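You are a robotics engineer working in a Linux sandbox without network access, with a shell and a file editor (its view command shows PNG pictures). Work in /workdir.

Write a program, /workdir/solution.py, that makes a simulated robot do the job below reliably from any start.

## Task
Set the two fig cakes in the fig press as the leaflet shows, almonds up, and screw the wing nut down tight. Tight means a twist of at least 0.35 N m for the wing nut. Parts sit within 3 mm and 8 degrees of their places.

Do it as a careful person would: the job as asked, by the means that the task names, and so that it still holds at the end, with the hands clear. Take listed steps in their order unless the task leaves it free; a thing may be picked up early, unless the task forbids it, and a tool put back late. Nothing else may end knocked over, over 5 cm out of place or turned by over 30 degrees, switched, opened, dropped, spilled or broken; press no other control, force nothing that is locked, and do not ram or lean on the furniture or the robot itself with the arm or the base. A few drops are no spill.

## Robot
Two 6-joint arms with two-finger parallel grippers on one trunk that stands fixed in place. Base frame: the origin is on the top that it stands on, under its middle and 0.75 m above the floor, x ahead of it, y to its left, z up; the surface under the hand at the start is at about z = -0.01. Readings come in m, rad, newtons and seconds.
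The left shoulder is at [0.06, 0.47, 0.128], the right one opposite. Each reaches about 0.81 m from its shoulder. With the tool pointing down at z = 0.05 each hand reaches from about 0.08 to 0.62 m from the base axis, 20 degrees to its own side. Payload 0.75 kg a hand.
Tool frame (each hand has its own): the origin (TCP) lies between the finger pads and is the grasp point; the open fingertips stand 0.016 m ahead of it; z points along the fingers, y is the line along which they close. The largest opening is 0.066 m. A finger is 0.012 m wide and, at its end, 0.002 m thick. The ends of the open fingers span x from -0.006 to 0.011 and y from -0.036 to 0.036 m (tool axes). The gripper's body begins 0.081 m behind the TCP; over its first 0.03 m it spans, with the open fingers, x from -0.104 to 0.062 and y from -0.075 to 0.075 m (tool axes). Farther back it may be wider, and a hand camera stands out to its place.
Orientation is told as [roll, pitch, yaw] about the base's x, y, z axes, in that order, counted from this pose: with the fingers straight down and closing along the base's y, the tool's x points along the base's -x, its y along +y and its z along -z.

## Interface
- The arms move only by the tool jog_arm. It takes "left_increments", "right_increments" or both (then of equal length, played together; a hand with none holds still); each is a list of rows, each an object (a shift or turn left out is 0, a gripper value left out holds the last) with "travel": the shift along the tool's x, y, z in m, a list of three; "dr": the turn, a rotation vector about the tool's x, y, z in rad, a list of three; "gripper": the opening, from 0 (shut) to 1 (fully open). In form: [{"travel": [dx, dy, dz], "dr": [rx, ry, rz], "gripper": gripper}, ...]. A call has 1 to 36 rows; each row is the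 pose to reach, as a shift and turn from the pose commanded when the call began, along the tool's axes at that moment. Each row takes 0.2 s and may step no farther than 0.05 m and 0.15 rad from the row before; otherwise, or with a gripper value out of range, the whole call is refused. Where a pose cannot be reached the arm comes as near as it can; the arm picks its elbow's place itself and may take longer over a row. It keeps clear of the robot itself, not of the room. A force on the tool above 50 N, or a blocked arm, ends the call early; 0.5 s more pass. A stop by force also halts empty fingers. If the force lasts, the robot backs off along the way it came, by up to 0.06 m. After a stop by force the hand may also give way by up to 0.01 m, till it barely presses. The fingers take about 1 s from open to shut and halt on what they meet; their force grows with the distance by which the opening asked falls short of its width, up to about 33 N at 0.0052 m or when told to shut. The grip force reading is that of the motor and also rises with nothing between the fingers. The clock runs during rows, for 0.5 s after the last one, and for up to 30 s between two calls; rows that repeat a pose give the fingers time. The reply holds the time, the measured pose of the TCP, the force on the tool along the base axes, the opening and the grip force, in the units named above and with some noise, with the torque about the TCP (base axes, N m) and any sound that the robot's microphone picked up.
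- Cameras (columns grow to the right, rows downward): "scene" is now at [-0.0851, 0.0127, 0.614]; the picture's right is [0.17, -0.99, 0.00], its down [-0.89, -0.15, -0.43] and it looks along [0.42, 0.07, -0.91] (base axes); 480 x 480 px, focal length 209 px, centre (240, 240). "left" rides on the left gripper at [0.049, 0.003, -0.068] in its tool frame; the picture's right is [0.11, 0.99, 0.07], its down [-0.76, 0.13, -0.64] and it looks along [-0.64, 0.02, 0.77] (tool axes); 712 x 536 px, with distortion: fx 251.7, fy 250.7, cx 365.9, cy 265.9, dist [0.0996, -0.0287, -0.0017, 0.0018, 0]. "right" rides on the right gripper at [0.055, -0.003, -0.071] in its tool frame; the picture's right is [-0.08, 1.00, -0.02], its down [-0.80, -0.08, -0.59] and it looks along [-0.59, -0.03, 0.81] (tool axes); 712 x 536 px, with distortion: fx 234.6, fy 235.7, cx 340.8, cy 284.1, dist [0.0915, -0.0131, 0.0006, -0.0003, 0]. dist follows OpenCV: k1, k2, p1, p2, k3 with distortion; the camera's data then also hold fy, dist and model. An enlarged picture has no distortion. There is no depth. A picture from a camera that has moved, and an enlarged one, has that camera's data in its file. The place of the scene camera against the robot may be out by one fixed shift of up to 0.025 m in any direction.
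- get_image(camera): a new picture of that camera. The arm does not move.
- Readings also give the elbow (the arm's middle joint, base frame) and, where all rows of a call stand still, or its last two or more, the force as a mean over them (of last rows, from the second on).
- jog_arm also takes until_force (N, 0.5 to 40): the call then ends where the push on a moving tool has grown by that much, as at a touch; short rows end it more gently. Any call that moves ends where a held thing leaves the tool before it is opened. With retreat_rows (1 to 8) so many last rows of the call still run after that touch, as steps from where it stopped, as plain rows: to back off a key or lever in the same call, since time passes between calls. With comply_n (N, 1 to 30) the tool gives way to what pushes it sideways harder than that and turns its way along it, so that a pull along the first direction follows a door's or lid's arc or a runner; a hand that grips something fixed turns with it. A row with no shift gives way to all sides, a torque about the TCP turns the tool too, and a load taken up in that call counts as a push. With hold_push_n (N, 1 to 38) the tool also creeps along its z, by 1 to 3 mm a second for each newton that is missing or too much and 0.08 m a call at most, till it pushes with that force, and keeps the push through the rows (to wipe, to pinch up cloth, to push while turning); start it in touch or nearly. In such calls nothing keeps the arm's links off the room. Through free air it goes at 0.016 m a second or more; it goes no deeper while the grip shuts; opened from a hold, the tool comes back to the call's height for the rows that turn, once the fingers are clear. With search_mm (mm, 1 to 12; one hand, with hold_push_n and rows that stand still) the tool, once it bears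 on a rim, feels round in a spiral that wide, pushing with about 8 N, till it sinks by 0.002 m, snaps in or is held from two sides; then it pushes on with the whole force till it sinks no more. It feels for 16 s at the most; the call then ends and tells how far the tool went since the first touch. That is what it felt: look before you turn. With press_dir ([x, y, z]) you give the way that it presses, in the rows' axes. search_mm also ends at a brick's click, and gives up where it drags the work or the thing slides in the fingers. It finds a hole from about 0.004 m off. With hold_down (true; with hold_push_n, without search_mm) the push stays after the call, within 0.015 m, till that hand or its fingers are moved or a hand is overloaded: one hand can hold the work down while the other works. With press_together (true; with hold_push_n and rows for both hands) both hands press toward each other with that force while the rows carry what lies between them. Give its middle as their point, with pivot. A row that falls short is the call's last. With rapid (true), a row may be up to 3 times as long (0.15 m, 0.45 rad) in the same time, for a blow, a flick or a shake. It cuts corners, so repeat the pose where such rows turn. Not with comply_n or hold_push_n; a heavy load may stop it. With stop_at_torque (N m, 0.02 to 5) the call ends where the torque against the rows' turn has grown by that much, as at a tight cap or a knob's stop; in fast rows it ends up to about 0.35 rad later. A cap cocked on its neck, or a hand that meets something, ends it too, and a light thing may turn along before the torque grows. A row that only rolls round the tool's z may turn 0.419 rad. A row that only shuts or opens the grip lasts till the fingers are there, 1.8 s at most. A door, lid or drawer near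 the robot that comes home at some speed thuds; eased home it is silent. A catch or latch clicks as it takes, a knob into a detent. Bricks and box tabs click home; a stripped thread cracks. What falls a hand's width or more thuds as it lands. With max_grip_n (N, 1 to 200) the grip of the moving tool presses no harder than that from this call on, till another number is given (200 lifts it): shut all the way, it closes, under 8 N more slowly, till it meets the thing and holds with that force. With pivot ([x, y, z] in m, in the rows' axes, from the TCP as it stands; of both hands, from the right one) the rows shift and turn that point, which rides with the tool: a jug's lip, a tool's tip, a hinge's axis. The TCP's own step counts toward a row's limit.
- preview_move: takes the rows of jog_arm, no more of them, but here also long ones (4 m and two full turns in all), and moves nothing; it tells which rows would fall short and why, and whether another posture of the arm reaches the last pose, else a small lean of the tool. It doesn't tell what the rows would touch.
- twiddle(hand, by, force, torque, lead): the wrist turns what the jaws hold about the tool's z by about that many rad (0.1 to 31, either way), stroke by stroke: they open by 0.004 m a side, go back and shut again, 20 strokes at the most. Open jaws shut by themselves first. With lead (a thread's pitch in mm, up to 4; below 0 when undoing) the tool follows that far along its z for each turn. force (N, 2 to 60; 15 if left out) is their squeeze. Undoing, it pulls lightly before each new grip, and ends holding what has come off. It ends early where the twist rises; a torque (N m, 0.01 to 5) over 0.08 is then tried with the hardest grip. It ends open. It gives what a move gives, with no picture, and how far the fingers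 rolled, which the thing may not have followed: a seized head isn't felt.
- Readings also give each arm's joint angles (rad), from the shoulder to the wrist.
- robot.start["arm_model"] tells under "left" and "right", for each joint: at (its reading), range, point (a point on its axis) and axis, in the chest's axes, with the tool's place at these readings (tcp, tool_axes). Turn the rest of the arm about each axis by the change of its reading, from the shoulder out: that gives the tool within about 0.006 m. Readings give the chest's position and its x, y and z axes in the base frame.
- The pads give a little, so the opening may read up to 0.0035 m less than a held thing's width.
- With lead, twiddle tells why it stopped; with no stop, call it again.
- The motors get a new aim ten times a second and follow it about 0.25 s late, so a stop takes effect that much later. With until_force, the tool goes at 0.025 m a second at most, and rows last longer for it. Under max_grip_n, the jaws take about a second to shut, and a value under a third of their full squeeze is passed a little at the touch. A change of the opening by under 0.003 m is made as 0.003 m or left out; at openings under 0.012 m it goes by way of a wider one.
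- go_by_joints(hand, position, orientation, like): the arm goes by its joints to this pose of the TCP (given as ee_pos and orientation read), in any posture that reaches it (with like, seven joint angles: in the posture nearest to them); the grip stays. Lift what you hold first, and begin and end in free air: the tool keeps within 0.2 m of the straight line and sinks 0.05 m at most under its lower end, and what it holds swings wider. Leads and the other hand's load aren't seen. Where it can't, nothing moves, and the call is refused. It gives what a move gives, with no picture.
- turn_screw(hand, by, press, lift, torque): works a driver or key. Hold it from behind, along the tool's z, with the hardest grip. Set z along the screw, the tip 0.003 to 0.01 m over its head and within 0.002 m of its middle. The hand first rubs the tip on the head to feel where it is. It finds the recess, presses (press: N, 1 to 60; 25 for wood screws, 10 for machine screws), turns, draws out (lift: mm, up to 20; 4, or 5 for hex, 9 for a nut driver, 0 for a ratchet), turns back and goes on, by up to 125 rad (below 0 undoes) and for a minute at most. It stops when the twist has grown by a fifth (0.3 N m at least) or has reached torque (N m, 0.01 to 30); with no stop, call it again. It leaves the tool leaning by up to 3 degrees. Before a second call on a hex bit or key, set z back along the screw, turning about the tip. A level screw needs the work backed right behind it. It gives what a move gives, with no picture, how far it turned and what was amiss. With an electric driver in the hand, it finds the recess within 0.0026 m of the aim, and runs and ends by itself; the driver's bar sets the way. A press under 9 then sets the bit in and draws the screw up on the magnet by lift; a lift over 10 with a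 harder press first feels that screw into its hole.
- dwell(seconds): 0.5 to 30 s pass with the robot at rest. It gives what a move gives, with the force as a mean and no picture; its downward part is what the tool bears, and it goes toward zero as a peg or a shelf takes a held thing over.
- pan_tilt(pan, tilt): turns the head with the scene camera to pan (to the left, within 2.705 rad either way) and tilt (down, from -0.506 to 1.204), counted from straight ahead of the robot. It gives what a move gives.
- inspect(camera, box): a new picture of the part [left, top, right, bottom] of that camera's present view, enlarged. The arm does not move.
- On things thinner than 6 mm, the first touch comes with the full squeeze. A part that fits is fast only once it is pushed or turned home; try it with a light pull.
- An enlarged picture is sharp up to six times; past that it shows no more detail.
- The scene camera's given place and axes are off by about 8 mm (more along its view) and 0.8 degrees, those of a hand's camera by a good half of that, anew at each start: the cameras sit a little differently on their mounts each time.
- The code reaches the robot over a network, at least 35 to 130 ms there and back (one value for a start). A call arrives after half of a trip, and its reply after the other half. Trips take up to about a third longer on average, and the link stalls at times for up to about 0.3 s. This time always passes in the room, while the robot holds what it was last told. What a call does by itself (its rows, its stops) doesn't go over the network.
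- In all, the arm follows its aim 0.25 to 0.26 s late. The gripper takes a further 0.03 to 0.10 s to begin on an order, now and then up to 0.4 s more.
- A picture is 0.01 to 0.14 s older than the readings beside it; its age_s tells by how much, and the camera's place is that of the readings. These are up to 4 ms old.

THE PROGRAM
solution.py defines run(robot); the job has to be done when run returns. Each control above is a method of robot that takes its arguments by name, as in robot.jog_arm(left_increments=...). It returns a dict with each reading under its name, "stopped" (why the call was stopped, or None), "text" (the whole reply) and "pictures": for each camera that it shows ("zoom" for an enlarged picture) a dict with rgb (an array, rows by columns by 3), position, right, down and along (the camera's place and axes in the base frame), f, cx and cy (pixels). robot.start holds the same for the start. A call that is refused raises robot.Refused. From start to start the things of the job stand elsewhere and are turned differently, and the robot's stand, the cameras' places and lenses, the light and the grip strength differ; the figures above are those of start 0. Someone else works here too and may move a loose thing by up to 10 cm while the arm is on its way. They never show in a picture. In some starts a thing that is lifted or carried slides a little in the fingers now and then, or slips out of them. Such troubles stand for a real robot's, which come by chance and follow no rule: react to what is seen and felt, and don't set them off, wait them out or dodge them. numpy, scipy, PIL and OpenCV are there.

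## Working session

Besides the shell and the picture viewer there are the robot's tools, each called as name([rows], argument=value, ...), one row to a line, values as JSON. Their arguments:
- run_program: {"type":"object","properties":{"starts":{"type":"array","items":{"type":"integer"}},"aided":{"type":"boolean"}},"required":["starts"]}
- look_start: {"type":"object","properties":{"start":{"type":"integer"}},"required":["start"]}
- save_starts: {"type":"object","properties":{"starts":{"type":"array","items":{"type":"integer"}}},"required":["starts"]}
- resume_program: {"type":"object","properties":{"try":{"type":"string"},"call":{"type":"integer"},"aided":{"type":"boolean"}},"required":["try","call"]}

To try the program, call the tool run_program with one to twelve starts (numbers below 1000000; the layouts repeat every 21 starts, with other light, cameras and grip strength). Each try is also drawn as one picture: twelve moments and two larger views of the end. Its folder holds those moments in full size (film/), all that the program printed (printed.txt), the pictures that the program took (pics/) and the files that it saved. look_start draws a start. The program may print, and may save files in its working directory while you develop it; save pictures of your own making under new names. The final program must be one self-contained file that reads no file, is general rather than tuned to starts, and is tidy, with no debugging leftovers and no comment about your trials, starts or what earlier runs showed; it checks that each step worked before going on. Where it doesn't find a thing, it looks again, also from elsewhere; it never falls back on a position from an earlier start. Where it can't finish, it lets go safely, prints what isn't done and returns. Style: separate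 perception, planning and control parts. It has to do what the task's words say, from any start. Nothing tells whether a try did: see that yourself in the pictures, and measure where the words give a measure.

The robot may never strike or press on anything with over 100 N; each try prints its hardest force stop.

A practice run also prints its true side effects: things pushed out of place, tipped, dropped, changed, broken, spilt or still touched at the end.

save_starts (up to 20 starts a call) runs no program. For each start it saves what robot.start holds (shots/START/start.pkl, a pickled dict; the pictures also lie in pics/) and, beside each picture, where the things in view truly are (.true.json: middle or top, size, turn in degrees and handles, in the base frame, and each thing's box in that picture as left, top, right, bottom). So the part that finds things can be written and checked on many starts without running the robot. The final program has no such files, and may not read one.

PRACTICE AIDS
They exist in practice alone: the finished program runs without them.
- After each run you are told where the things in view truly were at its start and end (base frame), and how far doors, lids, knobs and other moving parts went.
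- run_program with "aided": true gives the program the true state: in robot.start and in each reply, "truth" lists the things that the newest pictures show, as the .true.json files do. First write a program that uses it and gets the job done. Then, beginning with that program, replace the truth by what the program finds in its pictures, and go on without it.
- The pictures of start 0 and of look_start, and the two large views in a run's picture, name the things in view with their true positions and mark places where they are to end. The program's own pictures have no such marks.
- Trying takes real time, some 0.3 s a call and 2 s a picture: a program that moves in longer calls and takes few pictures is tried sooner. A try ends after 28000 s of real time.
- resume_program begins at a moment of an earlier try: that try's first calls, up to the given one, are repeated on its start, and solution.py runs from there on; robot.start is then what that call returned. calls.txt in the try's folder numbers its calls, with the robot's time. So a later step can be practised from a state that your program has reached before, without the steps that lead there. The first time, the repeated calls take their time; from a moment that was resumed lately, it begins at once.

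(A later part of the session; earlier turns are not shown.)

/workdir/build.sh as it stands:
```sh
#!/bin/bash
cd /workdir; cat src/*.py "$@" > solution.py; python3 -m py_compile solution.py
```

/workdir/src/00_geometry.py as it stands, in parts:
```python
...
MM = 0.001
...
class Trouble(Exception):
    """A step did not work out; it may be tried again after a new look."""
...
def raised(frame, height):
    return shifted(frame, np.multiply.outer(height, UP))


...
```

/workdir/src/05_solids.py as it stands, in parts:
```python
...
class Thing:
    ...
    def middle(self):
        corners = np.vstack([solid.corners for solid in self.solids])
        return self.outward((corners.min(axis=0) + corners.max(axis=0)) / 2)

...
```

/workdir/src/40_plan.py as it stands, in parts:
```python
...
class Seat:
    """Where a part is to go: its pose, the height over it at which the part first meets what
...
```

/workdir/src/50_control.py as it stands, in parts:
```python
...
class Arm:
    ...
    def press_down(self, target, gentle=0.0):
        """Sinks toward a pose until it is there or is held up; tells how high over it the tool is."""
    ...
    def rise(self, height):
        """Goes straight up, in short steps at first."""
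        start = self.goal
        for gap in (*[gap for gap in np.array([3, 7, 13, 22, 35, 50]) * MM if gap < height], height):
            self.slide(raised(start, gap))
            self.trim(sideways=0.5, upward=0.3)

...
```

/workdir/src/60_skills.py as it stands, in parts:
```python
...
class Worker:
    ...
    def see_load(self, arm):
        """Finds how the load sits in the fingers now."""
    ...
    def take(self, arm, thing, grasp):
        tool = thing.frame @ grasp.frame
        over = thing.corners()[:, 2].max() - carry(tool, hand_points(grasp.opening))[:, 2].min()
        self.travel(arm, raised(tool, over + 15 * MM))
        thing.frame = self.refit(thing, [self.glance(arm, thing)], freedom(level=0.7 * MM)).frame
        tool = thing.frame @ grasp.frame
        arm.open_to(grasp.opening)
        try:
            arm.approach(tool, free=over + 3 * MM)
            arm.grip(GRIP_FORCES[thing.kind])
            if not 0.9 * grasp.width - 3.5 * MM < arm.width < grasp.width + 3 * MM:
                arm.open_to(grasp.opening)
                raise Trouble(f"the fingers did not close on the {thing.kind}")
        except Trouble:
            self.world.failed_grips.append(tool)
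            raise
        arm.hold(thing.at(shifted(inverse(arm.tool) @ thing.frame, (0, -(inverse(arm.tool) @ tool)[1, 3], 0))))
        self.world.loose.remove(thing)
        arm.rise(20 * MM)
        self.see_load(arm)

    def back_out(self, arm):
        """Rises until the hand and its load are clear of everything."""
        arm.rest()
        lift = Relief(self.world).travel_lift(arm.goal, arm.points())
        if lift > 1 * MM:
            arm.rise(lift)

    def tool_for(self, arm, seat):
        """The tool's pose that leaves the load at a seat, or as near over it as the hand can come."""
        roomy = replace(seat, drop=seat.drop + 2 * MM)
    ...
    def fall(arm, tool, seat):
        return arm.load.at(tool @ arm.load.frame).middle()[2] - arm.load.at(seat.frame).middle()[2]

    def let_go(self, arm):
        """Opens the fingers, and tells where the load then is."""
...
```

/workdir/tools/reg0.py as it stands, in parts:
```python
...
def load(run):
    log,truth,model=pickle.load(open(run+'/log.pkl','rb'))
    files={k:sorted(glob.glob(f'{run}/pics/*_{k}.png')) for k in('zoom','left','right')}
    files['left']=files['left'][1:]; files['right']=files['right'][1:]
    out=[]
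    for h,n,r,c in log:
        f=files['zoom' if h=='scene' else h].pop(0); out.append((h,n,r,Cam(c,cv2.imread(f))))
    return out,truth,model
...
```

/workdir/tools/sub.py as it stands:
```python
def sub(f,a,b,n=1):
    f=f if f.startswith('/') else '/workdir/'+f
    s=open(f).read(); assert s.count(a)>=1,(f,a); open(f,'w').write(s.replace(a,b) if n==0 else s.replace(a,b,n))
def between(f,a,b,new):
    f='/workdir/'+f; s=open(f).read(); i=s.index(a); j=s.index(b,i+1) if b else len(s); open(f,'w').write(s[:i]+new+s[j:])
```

```bash
cd /workdir && python3 - <<'E'
exec(open('tools/sub.py').read())
sub('src/60_skills.py','''        self.world.loose.remove(thing)
        arm.rise(20 * MM)
        self.see_load(arm)
''','''        self.world.loose.remove(thing)
        self.lift(arm, Seat(thing.frame))

    def lift(self, arm, origin):
        """Lifts the load a little; a cake, which is held gently, is put back if it has begun to slide out."""
        gripped = arm.load.middle()
        arm.rise(20 * MM)
        self.see_load(arm)
        if arm.load.kind == "cake" and (arm.load.middle() - gripped)[2] > 4.5 * MM:
            arm.press_down(raised(arm.goal, -self.fall(arm, arm.goal, origin)))
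            self.let_go(arm)
            raise Trouble("the cake slid in the fingers")
''')
E
./build.sh exp/debug.py && cat tools/slides.py && OMP_NUM_THREADS=1 python3 tools/slides.py 030 | grep -i cake | head -50
```

```text
import re,sys,glob,numpy as np
for f in sorted(sum((glob.glob('/workdir/runs/%s*/out.txt'%a) for a in sys.argv[1:]),[])):
    L=open(f).read().split('\n'); out=[]
    for i,l in enumerate(L):
        if 'see_load ->' in l:
            c=l.split()[0]; fits=[m for m in L[max(i-6,0):i] if m.split()[:1]==[c] and 'fit#' in m]
            P=[re.search(r'fit#\d+ (\w+) q=(\S+) d=\[(.*?)\] r=\[(.*?)\]',m).groups() for m in fits]
            p=max(P[:2],key=lambda p:float(p[1])); d=np.array(p[2].split(),float); r=np.array(p[3].split(),float)
            if np.linalg.norm(d)>2.5 or np.linalg.norm(r[:2])>5 or float(p[1])<0.42: out.append('%s %s q%s d%s r%s'%(c,p[0],p[1],d,r))
    if out: print(f.split('/')[-2],'; '.join(out))
030_start16 361 cake q0.64 d[ 1.  -0.2  6.6] r[ 0.3 -0.3 -4.2]
```

run_program(starts=[34,43,50,9,10,55,61,48,49])

```text
start 34: the program ran to its end; ended at 1529 s after 1207 calls; force stops 0; side effects: none; picture: runs/031_start34/film.png
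truly, at the start (base frame, m): press base middle [0.255, 0.1, 0.076], turned -83.0 degrees; steel mould middle [0.192, -0.233, 0.016], turned -108.0 degrees; fig cake middle [0.292, 0.374, 0.016], turned 83.0 degrees; wooden follower middle [0.206, -0.122, 0.015], turned -100.0 degrees; steel mould middle [0.188, 0.318, 0.016], turned -81.0 degrees; fig cake middle [0.326, 0.305, 0.016], turned -92.0 degrees; wooden follower middle [0.104, 0.338, 0.015], turned -15.0 degrees; press bar middle [0.385, -0.089, 0.001], turned -114.0 degrees; press spring middle [0.12, -0.101, 0.015], turned 14.0 degrees; brass washer middle [0.105, -0.165, 0.014], turned 94.0 degrees; wing nut middle [0.073, -0.224, 0.013], turned 68.0 degrees; stoneware crock middle [0.517, -0.367, 0.062], turned -104.0 degrees; fig board middle [0.312, 0.342, -0.003], turned -88.0 degrees; leaflet middle [0.543, 0.382, 0.131], turned -79.0 degrees
truly, at the end (base frame, m): press base middle [0.253, 0.099, 0.076], turned -84.0 degrees; steel mould middle [0.261, 0.029, 0.044], turned 63.0 degrees; wooden follower middle [0.26, 0.03, 0.077], turned -84.0 degrees; steel mould middle [0.245, 0.169, 0.044], turned 15.0 degrees; wooden follower middle [0.245, 0.169, 0.077], turned 97.0 degrees; press bar middle [0.252, 0.099, 0.096], turned -84.0 degrees; press spring middle [0.253, 0.099, 0.121], turned 52.0 degrees; brass washer middle [0.252, 0.098, 0.138], turned 112.0 degrees; wing nut middle [0.253, 0.099, 0.154], turned -129.0 degrees; fig board middle [0.312, 0.342, -0.003], turned -88.0 degrees; leaflet middle [0.543, 0.382, 0.131], turned -79.0 degrees; stoneware crock middle [0.517, -0.367, 0.062], turned -104.0 degrees
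1204  finish -> nut at [ -1.4   0.6 148.9]
Done: the press is assembled and its nut is tight.
1207  end t=1867 cpu=116

start 43: the program ran to its end; ended at 1399 s after 1110 calls; force stops 0; side effects: none; picture: runs/031_start43/film.png
truly, at the start (base frame, m): press base middle [0.202, 0.14, 0.075], turned -78.0 degrees; steel mould middle [0.314, -0.142, 0.015], turned -54.0 degrees; fig cake middle [0.196, -0.159, 0.015], turned 131.0 degrees; wooden follower middle [0.121, 0.34, 0.014], turned -106.0 degrees; steel mould middle [0.316, -0.063, 0.015], turned -68.0 degrees; fig cake middle [0.195, -0.246, 0.015], turned 70.0 degrees; wooden follower middle [0.03, 0.318, 0.014], turned 10.0 degrees; press bar middle [0.409, -0.091, 0.0], turned -93.0 degrees; press spring middle [0.303, 0.465, 0.014], turned 153.0 degrees; brass washer middle [0.291, 0.41, 0.014], turned -77.0 degrees; wing nut middle [0.319, 0.33, 0.012], turned 109.0 degrees; stoneware crock middle [0.539, -0.238, 0.067], turned -89.0 degrees; peg board middle [0.291, 0.41, 0.003], turned -75.0 degrees; leaflet middle [0.484, 0.513, 0.121], turned -73.0 degrees; fig board middle [0.195, -0.203, -0.004], turned -72.0 degrees
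truly, at the end (base frame, m): press base middle [0.203, 0.141, 0.075], turned -78.0 degrees; steel mould middle [0.217, 0.073, 0.043], turned 139.0 degrees; fig cake middle [0.187, 0.209, 0.039], turned 143.0 degrees; wooden follower middle [0.188, 0.208, 0.076], turned -78.0 degrees; steel mould middle [0.188, 0.209, 0.043], turned -161.0 degrees; fig cake middle [0.216, 0.073, 0.039], turned 84.0 degrees; wooden follower middle [0.217, 0.072, 0.076], turned 102.0 degrees; press bar middle [0.203, 0.141, 0.096], turned 102.0 degrees; press spring middle [0.202, 0.141, 0.12], turned -151.0 degrees; brass washer middle [0.203, 0.14, 0.137], turned -126.0 degrees; wing nut middle [0.203, 0.141, 0.153], turned 32.0 degrees; peg board middle [0.291, 0.41, 0.003], turned -75.0 degrees; leaflet middle [0.484, 0.513, 0.121], turned -73.0 degrees; fig board middle [0.195, -0.203, -0.004], turned -72.0 degrees
1107  finish -> nut at [ -0.3   0.5 148.8]
Done: the press is assembled and its nut is tight.
1110  end t=1702 cpu=157

start 50: the program ran to its end; ended at 1290 s after 1022 calls; force stops 0; side effects: none; picture: runs/031_start50/film.png
truly, at the start (base frame, m): press base middle [0.217, 0.069, 0.072], turned -95.0 degrees; steel mould middle [0.101, 0.306, 0.016], turned -55.0 degrees; fig cake middle [0.164, -0.14, 0.016], turned 153.0 degrees; wooden follower middle [0.173, 0.332, 0.015], turned -91.0 degrees; steel mould middle [0.313, -0.149, 0.016], turned -77.0 degrees; fig cake middle [0.164, -0.231, 0.016], turned 48.0 degrees; wooden follower middle [0.3, -0.24, 0.015], turned -49.0 degrees; press bar middle [0.391, -0.117, 0.002], turned -102.0 degrees; press spring middle [0.319, 0.422, 0.015], turned 88.0 degrees; brass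 washer middle [0.325, 0.346, 0.014], turned 85.0 degrees; wing nut middle [0.355, 0.281, 0.013], turned 94.0 degrees; peg board middle [0.325, 0.346, 0.005], turned -81.0 degrees; leaflet middle [0.517, 0.387, 0.129], turned -100.0 degrees; fig board middle [0.153, -0.185, -0.002], turned -87.0 degrees
truly, at the end (base frame, m): press base middle [0.217, 0.071, 0.072], turned -97.0 degrees; steel mould middle [0.225, 0.136, 0.042], turned 53.0 degrees; fig cake middle [0.225, 0.136, 0.039], turned 168.0 degrees; wooden follower middle [0.225, 0.136, 0.074], turned 83.0 degrees; steel mould middle [0.209, 0.005, 0.042], turned -176.0 degrees; fig cake middle [0.208, 0.006, 0.038], turned 65.0 degrees; wooden follower middle [0.209, 0.006, 0.073], turned -97.0 degrees; press bar middle [0.217, 0.07, 0.092], turned -97.0 degrees; press spring middle [0.218, 0.072, 0.115], turned 125.0 degrees; brass washer middle [0.218, 0.071, 0.131], turned 63.0 degrees; wing nut middle [0.217, 0.071, 0.146], turned 62.0 degrees; peg board middle [0.325, 0.346, 0.005], turned -81.0 degrees; leaflet middle [0.517, 0.387, 0.129], turned -100.0 degrees; fig board middle [0.153, -0.185, -0.002], turned -87.0 degrees
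1019  finish -> nut at [  0.2   0.6 148.3]
Done: the press is assembled and its nut is tight.
1022  end t=1636 cpu=102

start 9: the program ran to its end; ended at 1448 s after 1222 calls; force stops 0; side effects: none; picture: runs/031_start9/film.png
truly, at the start (base frame, m): press base middle [0.27, 0.064, 0.084], turned -103.0 degrees; steel mould middle [0.09, 0.328, 0.023], turned -64.0 degrees; fig cake middle [0.15, -0.287, 0.024], turned -132.0 degrees; wooden follower middle [0.341, -0.142, 0.022], turned -130.0 degrees; steel mould middle [0.272, 0.303, 0.023], turned -54.0 degrees; fig cake middle [0.22, -0.211, 0.024], turned 163.0 degrees; wooden follower middle [0.428, -0.201, 0.022], turned -25.0 degrees; press bar middle [0.467, -0.056, 0.008], turned -89.0 degrees; press spring middle [0.449, 0.233, 0.022], turned -59.0 degrees; brass washer middle [0.445, 0.315, 0.022], turned 66.0 degrees; wing nut middle [0.452, 0.368, 0.02], turned 158.0 degrees; peg board middle [0.445, 0.315, 0.011], turned 82.0 degrees; fig board middle [0.185, -0.251, 0.004], turned 61.0 degrees; leaflet middle [0.666, 0.286, 0.128], turned -87.0 degrees
truly, at the end (base frame, m): press base middle [0.269, 0.066, 0.084], turned -104.0 degrees; steel mould middle [0.286, 0.134, 0.051], turned 43.0 degrees; fig cake middle [0.252, -0.003, 0.047], turned 82.0 degrees; wooden follower middle [0.285, 0.133, 0.085], turned -104.0 degrees; steel mould middle [0.252, -0.003, 0.051], turned -176.0 degrees; fig cake middle [0.286, 0.135, 0.047], turned 130.0 degrees; wooden follower middle [0.253, -0.003, 0.085], turned -103.0 degrees; press bar middle [0.269, 0.065, 0.105], turned -103.0 degrees; press spring middle [0.268, 0.066, 0.129], turned -90.0 degrees; brass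 washer middle [0.269, 0.066, 0.147], turned 141.0 degrees; wing nut middle [0.269, 0.066, 0.162], turned 45.0 degrees; fig board middle [0.185, -0.251, 0.004], turned 61.0 degrees; peg board middle [0.444, 0.315, 0.011], turned 82.0 degrees
1219  finish -> nut at [ -0.7  -0.2 148.8]
Done: the press is assembled and its nut is tight.
1222  end t=1845 cpu=117

start 10: the program ran to its end; ended at 698 s after 657 calls; force stops 0; side effects: none; picture: runs/031_start10/film.png
truly, at the start (base frame, m): press base middle [0.139, 0.027, 0.082], turned -103.0 degrees; steel mould middle [0.18, 0.3, 0.018], turned -85.0 degrees; fig cake middle [0.311, 0.316, 0.018], turned -24.0 degrees; wooden follower middle [0.289, -0.062, 0.017], turned -146.0 degrees; steel mould middle [0.282, 0.077, 0.018], turned -108.0 degrees; fig cake middle [0.267, 0.234, 0.018], turned 103.0 degrees; wooden follower middle [0.297, -0.258, 0.017], turned -65.0 degrees; press bar middle [0.408, -0.131, 0.002], turned -100.0 degrees; press spring middle [0.094, -0.173, 0.017], turned -102.0 degrees; brass washer middle [0.052, -0.234, 0.017], turned 55.0 degrees; wing nut middle [0.021, -0.312, 0.015], turned -21.0 degrees; leaflet middle [0.469, 0.268, 0.128], turned -99.0 degrees; fig board middle [0.29, 0.266, -0.002], turned -99.0 degrees; stoneware crock middle [0.477, -0.489, 0.07], turned -50.0 degrees; peg board middle [0.052, -0.234, 0.006], turned -113.0 degrees
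truly, at the end (base frame, m): press base middle [0.139, 0.027, 0.082], turned -103.0 degrees; steel mould middle [0.156, 0.101, 0.048], turned 7.0 degrees; wooden follower middle [0.155, 0.101, 0.084], turned -103.0 degrees; steel mould middle [0.123, -0.046, 0.048], turned -107.0 degrees; wooden follower middle [0.123, -0.046, 0.084], turned -103.0 degrees; press bar middle [0.408, -0.131, 0.002], turned -100.0 degrees; press spring middle [0.094, -0.173, 0.017], turned -102.0 degrees; brass washer middle [0.052, -0.234, 0.017], turned 55.0 degrees; wing nut middle [0.021, -0.312, 0.015], turned -21.0 degrees; stoneware crock middle [0.477, -0.489, 0.07], turned -50.0 degrees; fig board middle [0.29, 0.266, -0.002], turned -99.0 degrees; leaflet middle [0.469, 0.268, 0.128], turned -99.0 degrees; peg board middle [0.052, -0.234, 0.006], turned -113.0 degrees
Not done: a nut is not in the press.
Not done: the nut is not tight.
 657  end t=784 cpu=93

start 55: the program ran to its end; ended at 1438 s after 1185 calls; force stops 0; side effects: none; picture: runs/031_start55/film.png
truly, at the start (base frame, m): press base middle [0.255, 0.1, 0.076], turned -83.0 degrees; steel mould middle [0.192, -0.233, 0.016], turned -108.0 degrees; fig cake middle [0.292, 0.374, 0.016], turned 83.0 degrees; wooden follower middle [0.206, -0.122, 0.015], turned -100.0 degrees; steel mould middle [0.188, 0.318, 0.016], turned -81.0 degrees; fig cake middle [0.326, 0.305, 0.016], turned -92.0 degrees; wooden follower middle [0.104, 0.338, 0.015], turned -15.0 degrees; press bar middle [0.385, -0.089, 0.001], turned -114.0 degrees; press spring middle [0.12, -0.101, 0.015], turned 14.0 degrees; brass washer middle [0.105, -0.165, 0.014], turned 94.0 degrees; wing nut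 middle [0.073, -0.224, 0.013], turned 68.0 degrees; stoneware crock middle [0.517, -0.367, 0.062], turned -104.0 degrees; fig board middle [0.312, 0.342, -0.003], turned -88.0 degrees; leaflet middle [0.543, 0.382, 0.131], turned -79.0 degrees
truly, at the end (base frame, m): press base middle [0.254, 0.099, 0.076], turned -83.0 degrees; steel mould middle [0.262, 0.029, 0.044], turned 64.0 degrees; wooden follower middle [0.262, 0.029, 0.077], turned -83.0 degrees; steel mould middle [0.246, 0.17, 0.044], turned 13.0 degrees; wooden follower middle [0.246, 0.17, 0.077], turned 96.0 degrees; press bar middle [0.254, 0.1, 0.097], turned -83.0 degrees; press spring middle [0.255, 0.099, 0.121], turned 54.0 degrees; brass washer middle [0.255, 0.099, 0.138], turned 114.0 degrees; wing nut middle [0.254, 0.099, 0.154], turned -61.0 degrees; fig board middle [0.312, 0.342, -0.003], turned -88.0 degrees; leaflet middle [0.543, 0.382, 0.131], turned -79.0 degrees; stoneware crock middle [0.517, -0.367, 0.062], turned -104.0 degrees
1182  finish -> nut at [ -0.1  -0.1 148.5]
Done: the press is assembled and its nut is tight.
1185  end t=1790 cpu=123

start 61: the program ran to its end; ended at 884 s after 701 calls; force stops 0; side effects: none; picture: runs/031_start61/film.png
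truly, at the start (base frame, m): press base middle [0.26, 0.058, 0.074], turned -66.0 degrees; steel mould middle [0.425, -0.262, 0.014], turned -68.0 degrees; fig cake middle [0.371, 0.358, 0.015], turned -44.0 degrees; wooden follower middle [0.273, 0.315, 0.013], turned -65.0 degrees; steel mould middle [0.321, -0.103, 0.014], turned -114.0 degrees; fig cake middle [0.417, 0.272, 0.015], turned 133.0 degrees; wooden follower middle [0.095, 0.301, 0.013], turned -49.0 degrees; press bar middle [0.449, -0.061, -0.001], turned -120.0 degrees; press spring middle [0.235, -0.118, 0.013], turned -35.0 degrees; brass washer middle [0.222, -0.203, 0.013], turned -82.0 degrees; wing nut middle [0.209, -0.272, 0.011], turned -132.0 degrees; peg board middle [0.222, -0.203, 0.002], turned -88.0 degrees; fig board middle [0.391, 0.307, -0.005], turned -71.0 degrees; leaflet middle [0.595, 0.411, 0.116], turned -84.0 degrees; stoneware crock middle [0.627, -0.278, 0.061], turned -81.0 degrees
truly, at the end (base frame, m): press base middle [0.26, 0.058, 0.074], turned -66.0 degrees; steel mould middle [0.289, -0.006, 0.042], turned 138.0 degrees; wooden follower middle [0.234, 0.121, 0.075], turned -66.0 degrees; steel mould middle [0.233, 0.121, 0.042], turned 160.0 degrees; fig cake middle [0.288, -0.005, 0.038], turned 125.0 degrees; wooden follower middle [0.137, 0.095, 0.013], turned -120.0 degrees; press bar middle [0.449, -0.061, -0.001], turned -120.0 degrees; press spring middle [0.235, -0.118, 0.013], turned -35.0 degrees; brass washer middle [0.222, -0.203, 0.013], turned -82.0 degrees; wing nut middle [0.209, -0.272, 0.011], turned -132.0 degrees; fig board middle [0.391, 0.307, -0.005], turned -71.0 degrees; peg board middle [0.222, -0.203, 0.002], turned -88.0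 degrees; leaflet middle [0.595, 0.411, 0.116], turned -84.0 degrees
Not done: a nut is not in the press.
Not done: the nut is not tight.
 701  end t=1085 cpu=223

start 48: the program ran to its end; ended at 1387 s after 1155 calls; force stops 0; side effects: none; picture: runs/031_start48/film.png
truly, at the start (base frame, m): press base middle [0.262, 0.089, 0.077], turned -89.0 degrees; steel mould middle [0.081, 0.314, 0.017], turned -93.0 degrees; fig cake middle [0.29, 0.467, 0.018], turned 3.0 degrees; wooden follower middle [0.234, -0.147, 0.016], turned -134.0 degrees; steel mould middle [0.172, 0.328, 0.017], turned -115.0 degrees; fig cake middle [0.271, 0.381, 0.018], turned -73.0 degrees; wooden follower middle [0.359, -0.105, 0.016], turned 18.0 degrees; press bar middle [0.486, -0.032, 0.002], turned -98.0 degrees; press spring middle [0.101, -0.101, 0.016], turned -35.0 degrees; brass washer middle [0.093, -0.159, 0.015], turned -76.0 degrees; wing nut middle [0.073, -0.236, 0.014], turned -117.0 degrees; fig board middle [0.277, 0.418, -0.002], turned -86.0 degrees; peg board middle [0.093, -0.159, 0.005], turned -85.0 degrees; leaflet middle [0.536, 0.462, 0.13], turned -95.0 degrees; stoneware crock middle [0.581, -0.303, 0.069], turned -82.0 degrees
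truly, at the end (base frame, m): press base middle [0.35, 0.082, 0.077], turned -89.0 degrees; steel mould middle [0.352, 0.011, 0.045], turned -155.0 degrees; fig cake middle [0.348, 0.153, 0.041], turned 105.0 degrees; wooden follower middle [0.351, 0.012, 0.078], turned 91.0 degrees; steel mould middle [0.349, 0.153, 0.045], turned -24.0 degrees; wooden follower middle [0.349, 0.153, 0.078], turned 91.0 degrees; press bar middle [0.35, 0.083, 0.098], turned -89.0 degrees; press spring middle [0.35, 0.083, 0.122], turned -6.0 degrees; brass washer middle [0.35, 0.081, 0.14], turned -57.0 degrees; wing nut middle [0.35, 0.082, 0.155], turned 125.0 degrees; fig board middle [0.277, 0.418, -0.002], turned -86.0 degrees; leaflet middle [0.536, 0.462, 0.13], turned -95.0 degrees
1152  finish -> nut at [  3.3   0.8 148.6]
Done: the press is assembled and its nut is tight.
1155  end t=1735 cpu=133

start 49: the program ran to its end; ended at 1257 s after 1022 calls; force stops 0; side effects: none; picture: runs/031_start49/film.png
truly, at the start (base frame, m): press base middle [0.18, 0.083, 0.084], turned -98.0 degrees; steel mould middle [0.039, 0.314, 0.021], turned -62.0 degrees; fig cake middle [0.214, -0.206, 0.02], turned 111.0 degrees; wooden follower middle [0.31, -0.083, 0.02], turned -85.0 degrees; steel mould middle [0.252, 0.319, 0.021], turned -66.0 degrees; fig cake middle [0.198, -0.13, 0.02], turned 126.0 degrees; wooden follower middle [0.394, -0.215, 0.02], turned -6.0 degrees; press bar middle [0.387, -0.045, 0.006], turned -104.0 degrees; press spring middle [0.356, 0.216, 0.02], turned 104.0 degrees; brass washer middle [0.354, 0.255, 0.02], turned 104.0 degrees; wing nut middle [0.344, 0.33, 0.018], turned -53.0 degrees; peg board middle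 [0.354, 0.255, 0.009], turned 92.0 degrees; fig board middle [0.199, -0.173, 0.001], turned 91.0 degrees; leaflet middle [0.584, 0.355, 0.12], turned -92.0 degrees; stoneware crock middle [0.585, -0.284, 0.068], turned -77.0 degrees
truly, at the end (base frame, m): press base middle [0.179, 0.083, 0.084], turned -98.0 degrees; steel mould middle [0.17, 0.011, 0.051], turned -115.0 degrees; fig cake middle [0.169, 0.011, 0.046], turned 3.0 degrees; wooden follower middle [0.189, 0.154, 0.085], turned -98.0 degrees; steel mould middle [0.19, 0.154, 0.051], turned 16.0 degrees; fig cake middle [0.191, 0.155, 0.046], turned 139.0 degrees; wooden follower middle [0.169, 0.011, 0.084], turned -98.0 degrees; press bar middle [0.179, 0.082, 0.105], turned -98.0 degrees; press spring middle [0.18, 0.083, 0.13], turned 125.0 degrees; brass washer middle [0.179, 0.082, 0.148], turned 77.0 degrees; wing nut middle [0.179, 0.083, 0.164], turned 57.0 degrees; peg board middle [0.354, 0.255, 0.009], turned 92.0 degrees; leaflet middle [0.584, 0.355, 0.12], turned -92.0 degrees; fig board middle [0.199, -0.173, 0.001], turned 91.0 degrees
1019  finish -> nut at [ -1.2   0.2 149. ]
Done: the press is assembled and its nut is tight.
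1022  end t=1614 cpu=100
```

```bash
cd /workdir && for s in 34 43 50 9 10 55 61 48 49; do echo == $s; grep -h "TROUBLE\|!!\|Error" runs/031_start$s/out.txt | grep -v "stop_at\|torque" | cut -c1-220; done
```

```text
== 34
 489    TROUBLE there is no way to move the bar 
== 43
 783   TROUBLE the nut is not where it was expected 
 808   TROUBLE the nut is not where it was expected 
 833   TROUBLE the nut is not where it was expected 
== 50
== 9
== 10
 497    TROUBLE there is no way to move the bar 
 504    TROUBLE there is no way to move the bar 
 522    TROUBLE there is no way to move the bar 
 529    TROUBLE there is no way to move the bar 
 547    TROUBLE there is no way to move the bar 
 554    TROUBLE there is no way to move the bar 
 572    TROUBLE there is no way to move the bar 
 579    TROUBLE there is no way to move the bar 
 597    TROUBLE there is no way to move the bar 
 604    TROUBLE there is no way to move the bar 
 622    TROUBLE there is no way to move the bar 
 629    TROUBLE there is no way to move the bar 
 647    TROUBLE there is no way to move the bar 
 654    TROUBLE there is no way to move the bar 
== 55
 513   TROUBLE the fingers did not close on the bar 
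== 61
 485   TROUBLE the follower is not where it was expected 
 513    TROUBLE the follower is not where it was expected 
 513    TROUBLE the follower is not where it was expected 
 551    TROUBLE there is no way to move the follower 
 558    TROUBLE there is no way to move the follower 
 579    TROUBLE there is no way to move the follower 
 586    TROUBLE there is no way to move the follower 
 607    TROUBLE there is no way to move the follower 
 614    TROUBLE there is no way to move the follower 
 635    TROUBLE there is no way to move the follower 
 642    TROUBLE there is no way to move the follower 
 663    TROUBLE there is no way to move the follower 
 670    TROUBLE there is no way to move the follower 
 691    TROUBLE there is no way to move the follower 
 698    TROUBLE there is no way to move the follower 
== 48
 811   !! jog_arm {'stopped': 'stopped in row 10 (right hand): the held thing left the tool; the commanded pose is now the measured one'}
 811   TROUBLE the nut slipped out of the right hand 
== 49
```

View /workdir/runs/031_start10/film.png

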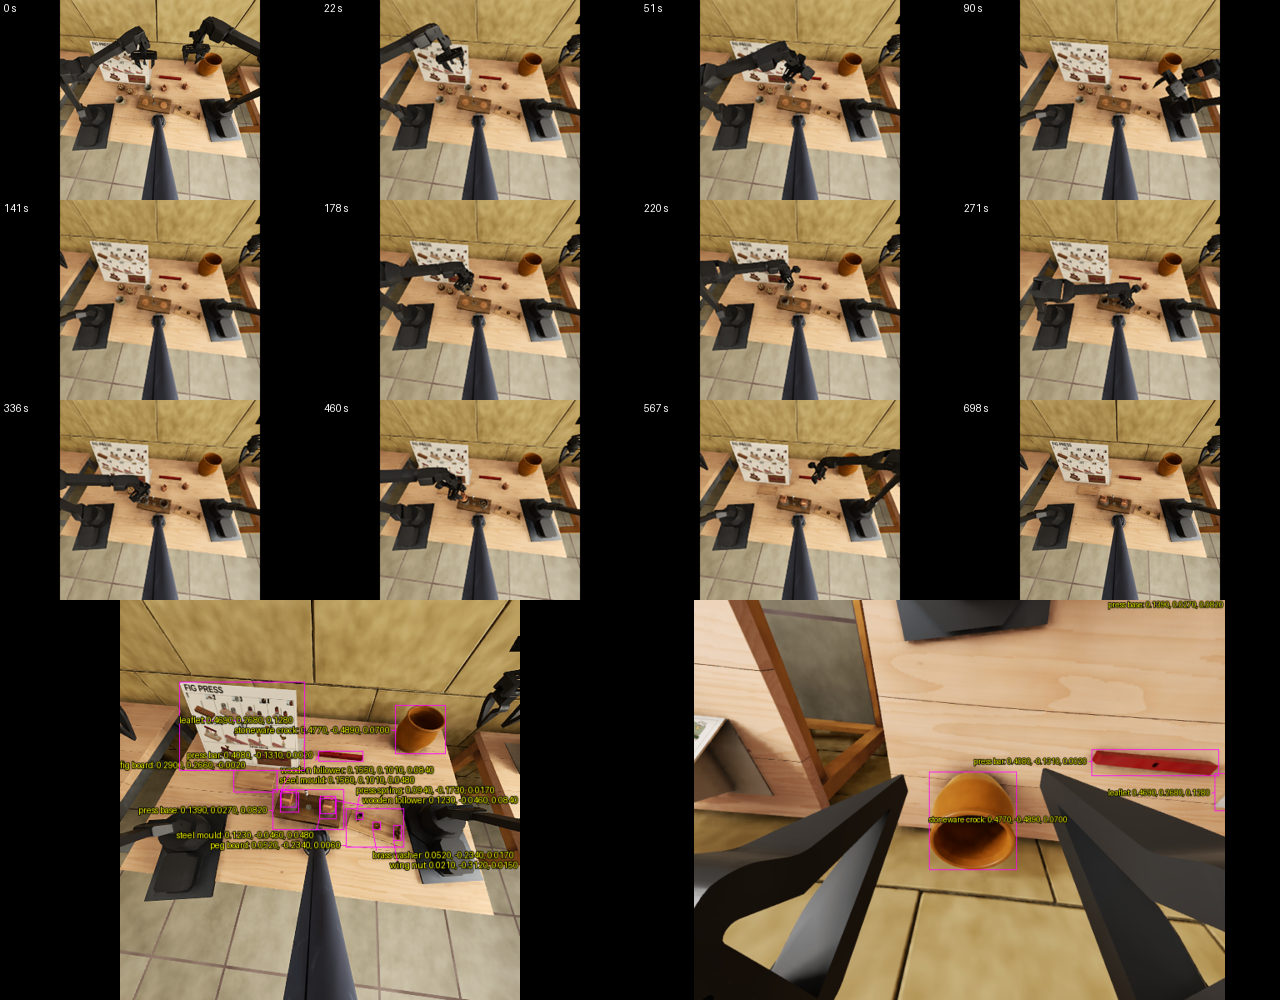

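```bash
cd /workdir && cat tools/load.py; ls runs/031_start10 | grep ck_; grep -h "prepare ->\|recover ->" runs/031_start10/out.txt | head -2; sed -n '/^ 497/,/^ 505/p' runs/031_start10/out.txt | cut -c1-200
```

```text
"""exec the current sources + debug harness in this namespace"""
import glob
for f in sorted(glob.glob('/workdir/src/*.py')) + ['/workdir/exp/debug.py']:
    exec(compile(open(f).read(), f, 'exec'), globals())
def unlean(v):
    if v.rgb.ndim != 3: v.rgb = cv2.imdecode(v.rgb, 1)
    return v
def fits_of(run):
    fits, scene = dload('/workdir/runs/%s/fits.pkl' % run)
    return {f[0]: (f[1], [unlean(v) for v in f[2]], *f[3:]) for f in fits}, [(n, dict(p, rgb=cv2.imdecode(p['rgb'], 1))) for n, p in scene]
import json, os
def pic(f):
    d = json.load(open(f[:-4] + '.json')); d['rgb'] = cv2.imread(f)[..., ::-1]; return d
def calib_inputs(run):
    """scene view, tiles, and for each hand (angles, view) of the calibration, from a run's pictures"""
    n = int(run.split('start')[1]); P = sorted(glob.glob('/workdir/runs/%s/pics/*.png' % run), key=lambda f: int(os.path.basename(f).split('_')[0]))
    f = '/workdir/runs/%s/start.pkl' % run
    st = pickle.load(open(f if os.path.exists(f) else '/workdir/shots/%d/start.pkl' % n, 'rb'))
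    kin = {h: Kinematics(st['arm_model'][h], st['chest position']) for h in HANDS}
    first = [i for i, f in enumerate(P) if f.endswith('left.png')][1]
    tiles = [View(pic(f)) for f in P[:first] if 'zoom' in f]; whole = View(pic([f for f in P if 'scene' in f][1])); shots = []
    for h in HANDS:
        tool = pose(st[h + '_ee_pos'], Rotation.from_euler('xyz', st[h + '_orientation']).as_matrix() @ TOOL_DOWN)
        views = [View(pic(f)) for f in P if f.endswith(h + '.png')]; mount = inverse(tool) @ views[0].told
        shots += [(h, kin[h].solve(v.told @ inverse(mount)), v) for v in views[1:]]
    return kin, whole, tiles, shots
def calibrated(run):
    """calibration, whole view and tiles of a run (cached)"""
    kin, whole, tiles, shots = calib_inputs(run); f = '/workdir/runs/%s/cal.pkl' % run
    if not os.path.exists(f):
        c = Calibration(kin, tiles)
        for h in HANDS: c.add(h, [s[1:] for s in shots if s[0] == h][:9])
        c.polish(); pickle.dump((c.scene_camera, c.table), open(f, 'wb'))
    cam, table = pickle.load(open(f, 'rb'))
    for v in [whole] + tiles: v.frame = cam
    return table, whole, tiles
def show_top(top, things, name, lo, hi, zoom=2):
    a, b = [((np.array(p) - top.CORNER) / MM).astype(int) for p in (lo, hi)]
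    im = cv2.resize(top.rgb[a[0]:b[0], a[1]:b[1], ::-1], None, fx=zoom, fy=zoom, interpolation=cv2.INTER_CUBIC); eye = top.frame[:3, 3]
    for t in things:
        p = t.outline(eye, 3.0)[0]; p = eye + (p - eye) * (eye[2] - top.height) / (eye[2] - p[:, 2:])
        for u in ((p[:, :2] - top.CORNER) / MM - a + .5) * zoom - .5: cv2.circle(im, (int(u[1]), int(u[0])), 1, (0, 255, 0), -1)
    cv2.imwrite(name, im[::-1, ::-1])
ck_151.pkl
ck_225.pkl
ck_290.pkl
ck_356.pkl
ck_424.pkl
ck_497.pkl
ck_504.pkl
ck_522.pkl
ck_529.pkl
ck_547.pkl
ck_554.pkl
ck_572.pkl
ck_579.pkl
ck_597.pkl
ck_604.pkl
ck_622.pkl
ck_629.pkl
ck_647.pkl
ck_80.pkl
  80  prepare -> scale 1.072 table -7.0 leaflet [ 537 -162  130] t0 q0.51, fig board [299 266  -2] t0 q0.43, peg board [  59 -233   -3] t0 q0.70, pegs [  73 -200   10] t0 q0.00, bar [ 418 -133   -2] t0 q0.77, mould [290  77  19] t0 q0.55, mould [189 301  19] t0 q0.50, cake [319 316  20] t0 q0.71, cake [274 233  22] t0 q0.60, follower [299 -62  15] t0 q0.48, follower [ 306 -260   15] t0 q0.46, nut [  28 -314   11] t0 q0.63, washer [  60 -235   13] t0 q0.72, spring [ 101 -173   17] t0 q0.58, base [147  27  83] t0 q0.58
 522  recover -> scale 1.072 table -7.0 leaflet [ 537 -162  130] t0 q0.51, fig board [299 266  -2] t0 q0.43, peg board [  59 -233   -3] t0 q0.70, pegs [  73 -200   10] t0 q0.00, bar [ 415 -132    2] t0 q0.77, nut [  28 -314   11] t0 q0.63, washer [  60 -235   13] t0 q0.72, spring [ 101 -173   17] t0 q0.58, base [147  27  84] t0 q0.58, mould [164 101  50] t0 q0.75, mould [130 -46  50] t1 q0.75, cake [164 100  47] t1 q0.60, cake [130 -46  47] t1 q0.55, follower [163 101  87] t0 q0.59, follower [131 -46  86] t1 q0.60
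 497   fit#69 follower q=0.50 d=[ 0.1  0.  -0.1] r=[0.7 0.9 0.3]
 497   fit#70 follower q=0.50 d=[ 0.1  0.  -0.1] r=[0.7 0.9 0.3]
 497   holds follower True [ 0.1  0.  -0.1] tilt 1.0 spin 0.5
 497  fill ======== bar 0  t=623 cpu=70
 497    TROUBLE there is no way to move the bar 
 504   fit#71 bar q=0.71 d=[-3.2  1.   3.6] r=[ 0.  0. -0.]
 504    TROUBLE there is no way to move the bar 
Setback: there is no way to move the bar.
 504   recover 
 522  recover -> scale 1.072 table -7.0 leaflet [ 537 -162  130] t0 q0.51, fig board [299 266  -2] t0 q0.43, peg board [  59 -233   -3] t0 q0.70, pegs [  73 -200   10] t0 q0.00, bar [ 415 -132    2] t
 522  fill ======== bar 0  t=648 cpu=73
 522    TROUBLE there is no way to move the bar 
 529   fit#72 bar q=0.71 d=[ 0.2 -0.  -0.3] r=[ 0.  0. -0.]
 529    TROUBLE there is no way to move the bar 
Setback: there is no way to move the bar.
 529   recover 
 547  recover -> scale 1.072 table -7.0 leaflet [ 537 -162  130] t0 q0.51, fig board [299 266  -2] t0 q0.43, peg board [  59 -233   -3] t0 q0.70, pegs [  73 -200   10] t0 q0.00, bar [ 415 -132    2] t
 547  fill ======== bar 0  t=674 cpu=77
 547    TROUBLE there is no way to move the bar 
 554   fit#73 bar q=0.72 d=[-0.   0.   0.3] r=[ 0.  0. -0.]
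 554    TROUBLE there is no way to move the bar 
Setback: there is no way to move the bar.
 554   recover 
 572  recover -> scale 1.072 table -7.0 leaflet [ 537 -162  130] t0 q0.51, fig board [299 266  -2] t0 q0.43, peg board [  59 -233   -3] t0 q0.70, pegs [  73 -200   10] t0 q0.00, bar [ 415 -132    2] t
 572  fill ======== bar 0  t=697 cpu=81
 572    TROUBLE there is no way to move the bar 
 579   fit#74 bar q=0.66 d=[-0.2  0.   0.3] r=[ 0.  0. -0.]
 579    TROUBLE there is no way to move the bar 
Setback: there is no way to move the bar.
 579   recover 
 597  recover -> scale 1.072 table -7.0 leaflet [ 537 -162  130] t0 q0.51, fig board [299 266  -2] t0 q0.43, peg board [  59 -233   -3] t0 q0.70, pegs [  73 -200   10] t0 q0.00, bar [ 415 -132    2] t
 597  fill ======== bar 0  t=721 cpu=84
 597    TROUBLE there is no way to move the bar 
 604   fit#75 bar q=0.73 d=[ 0.6 -0.1 -0.7] r=[0.  0.  0.1]
 604    TROUBLE there is no way to move the bar 
Setback: there is no way to move the bar.
 604   recover 
 622  recover -> scale 1.072 table -7.0 leaflet [ 537 -162  130] t0 q0.51, fig board [299 266  -2] t0 q0.43, peg board [  59 -233   -3] t0 q0.70, pegs [  73 -200   10] t0 q0.00, bar [ 416 -132    2] t
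 622  fill ======== bar 0  t=744 cpu=88
 622    TROUBLE there is no way to move the bar 
 629   fit#76 bar q=0.73 d=[-0.6  0.   0.3] r=[ 0.  0. -0.]
 629    TROUBLE there is no way to move the bar 
Setback: there is no way to move the bar.
 629   recover 
 647  recover -> scale 1.072 table -7.0 leaflet [ 537 -162  130] t0 q0.51, fig board [299 266  -2] t0 q0.43, peg board [  59 -233   -3] t0 q0.70, pegs [  73 -200   10] t0 q0.00, bar [ 415 -132    2] t
 647  fill ======== bar 0  t=768 cpu=91
 647    TROUBLE there is no way to move the bar 
 654   fit#77 bar q=0.75 d=[ 0.2 -0.1 -0. ] r=[0. 0. 0.]
 654    TROUBLE there is no way to move the bar 
Setback: there is no way to move the bar.
Not done: a bar is not in the press.
Not done: a spring is not in the press.
Not done: a washer is not in the press.
Not done: a nut is not in the press.
Not done: the nut is not tight.
 657  end t=784 cpu=93
```

```bash
cd /workdir && awk '$1>=470 && $1<=560' runs/031_start61/out.txt | cut -c1-420; echo; awk '$1>=489 && $1<=520' runs/031_start34/out.txt | cut -c1-250; echo; awk '$1>=485 && $1<=560' runs/031_start55/out.txt | cut -c1-250
```

```text
 476   rise ->  | 33:0.4/2.3/4 36:0.5/-0.6/-6 40:0.6/-1.1/-6 46:1.1/0.1/-6 55:0.5/0.2/-6 58:0.8/-0.3/-5 F=[ 0.3 -1.  -4.7]
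 476   next_move -> right cost 0.3 lean -10 w 39.5 to [288.1  -6.9  52.1]
 485   fit#66 follower q=0.06 d=[-2.9 -0.5  2.8] r=[-0.  -0.  -1.7]
 485   fit#67 follower q=0.08 d=[-16.5  10.7  24.5] r=[-0.8 -6.8  9.3]
 485   TROUBLE the follower is not where it was expected 
 485   recover 
 513    fit#68 follower q=0.22 d=[-0.4 -1.3 -2.5] r=[ 0.1 -3.9 -2.9]
 513    fit#69 follower q=0.23 d=[-1.6 -1.4  1.8] r=[ 6.8 -7.3  7.5]
 513    TROUBLE the follower is not where it was expected 
 513    fit#70 follower q=0.28 d=[-0.1 -0.4  0.9] r=[3.8 0.7 1.2]
 513    fit#71 follower q=0.21 d=[-1.5 -0.4  4.7] r=[ -7.  -14.5   1.6]
 513    TROUBLE the follower is not where it was expected 
 551  recover -> scale 0.992 table -9.5 leaflet [607 410 114] t0 q0.54, fig board [395 306  -5] t0 q0.58, peg board [ 220 -202   -6] t0 q0.59, pegs [ 219 -170    6] t0 q0.00, bar [448 -64  -1] t0 q0.84, nut [ 206 -272   10] t0 q0.60, washer [ 220 -203   13] t0 q0.78, spring [ 233 -118   14] t0 q0.69, follower [138  96 -13] t180 q0.74, base [260  57  75] t0 q0.57, mould [234 121  44] t1 q0.68, mould [288  -6  44] t1 q
 551  fill ======== follower -70  t=927 cpu=206
 551    TROUBLE there is no way to move the follower 
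 558   fit#72 follower q=0.39 d=[-0.1 -0.3 -1.8] r=[-0.  -0.  -1.8]
 558   fit#73 follower q=0.41 d=[ 0.  -0.5 -1.4] r=[-0.8 -0.6 -1.4]
 558    TROUBLE there is no way to move the follower 
 558   recover 

 489   fit#65 follower q=0.54 d=[-0.6  1.5 -0. ] r=[0.5 0.5 0. ]
 489   fit#66 follower q=0.54 d=[-0.6  1.5 -0. ] r=[0.5 0.5 0. ]
 489   holds follower True [-0.6  1.5 -0. ] tilt 0.8 spin 0.1
 489  fill ======== bar 0  t=684 cpu=73
 489    TROUBLE there is no way to move the bar 
 496   fit#67 bar q=0.78 d=[-3.5  1.4  4.4] r=[0. 0. 0.]
 496   next_move -> right cost 3.4 lean 0 w 20.1 to [132.   36.   -6.9]
 499   fit#68 bar q=0.88 d=[-0.4 -0.2  0. ] r=[0. 0. 0.]
 513   approach ->  | 117:0.6/0.7/1 92:0.7/3.4/4 67:0.2/1.1/4 48:0.6/0.5/4 39:0.1/0.1/3 34:0.5/-0.3/4 30:1.1/-0.4/3 29:1.4/-1.6/0 25:0.2/0.4/3 21:1.1/0.9/2 17:0.8/1.1/3 16:0.4/-0.2/3 13:0.1/-0.5/4 F=[0.5 1.6 3.5]
 514   grip -> w=19.8 f=31.8
 518   rise ->  | 16:1.8/-6.0/-7 20:0.4/-5.0/-9 26:0.2/-1.9/-6 33:0.8/-1.9/-6 F=[ 1.2  1.3 -6.5]
 520    fit#69 bar q=0.89 d=[-0.3 -0.1  0.3] r=[-0.1 -0.2  0. ]
 520    fit#70 bar q=0.89 d=[-0.3 -0.1  0.3] r=[-0.3 -0.2  0. ]
 520   see_load -> [(array([ 0.5, -0.2,  9.3]), array([  0.6,   0.3, -57.3]), 'w', 19.8)]

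 487   fit#64 follower q=0.57 d=[-0.1 -0.2  0.3] r=[ 0.2  0.2 -0.1]
 487   fit#65 follower q=0.57 d=[-0.1 -0.2  0.3] r=[ 0.2  0.2 -0.1]
 487   holds follower True [-0.1 -0.2  0.3] tilt 0.3 spin -0.1
 487  fill ======== bar 0  t=654 cpu=67
 487   next_move -> right cost 3.4 lean 0 w 20.1 to [132.   36.   -6.9]
 494   fit#66 bar q=0.74 d=[-3.1  1.1  4. ] r=[ 0.  0. -0.]
 494   next_move -> right cost 3.4 lean 0 w 20.1 to [132.   36.   -6.9]
 497   fit#67 bar q=0.92 d=[-0.  -0.2  0. ] r=[0. 0. 0.]
 511   approach ->  | 117:0.5/0.7/2 92:0.4/1.8/4 67:0.4/1.0/4 48:0.5/-0.4/2 39:0.1/1.0/3 34:0.3/0.1/2 30:0.5/-0.7/3 29:0.4/-0.7/3 25:0.2/0.7/3 21:0.2/0.6/4 17:0.3/0.4/3 13:0.2/-0.3/3 13:0.3/-0.5/3 F=[0.6 0.8 3.3]
 512   grip -> w=0.0 f=25.8
 513   TROUBLE the fingers did not close on the bar 
 513   recover 
 521    rise ->  | 16:1.4/-4.2/-6 20:0.7/-1.4/-5 26:0.6/-1.5/-5 35:0.9/-1.2/-5 48:0.5/-1.0/-5 63:0.5/-0.6/-6 117:0.2/-0.4/-6 F=[ 1.3  1.1 -5.7]
 538  recover -> scale 1.005 table -6.9 leaflet [559 382 130] t0 q0.61, fig board [321 338  -2] t0 q0.50, peg board [ 109 -168   -3] t0 q0.67, pegs [ 117 -136    9] t0 q0.00, nut [  78 -226   12] t0 q0.59, washer [ 109 -166   15] t0 q0.67, spring [ 1
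 538  fill ======== bar 0  t=705 cpu=79
 538   next_move -> right cost 3.4 lean 0 w 20.1 to [132.   36.   -6.9]
 545   fit#68 bar q=0.77 d=[-3.4  1.7  3.9] r=[0. 0. 0.]
 545   next_move -> right cost 3.1 lean 0 w 20.1 to [132.   36.   -6.9]
 548   fit#69 bar q=0.93 d=[ 0.1 -0.3  0. ] r=[0. 0. 0.]
 560   approach ->  | 41:0.0/-1.4/2 35:0.7/1.0/3 31:0.8/-1.1/1 29:0.8/-0.0/2 25:0.6/0.8/3 21:0.9/1.0/3 17:1.0/-0.2/2 16:0.8/-0.5/2 15:0.7/0.0/2 14:0.3/-0.1/4 13:0.3/0.9/4 F=[1.7 0.2 3.7]
```

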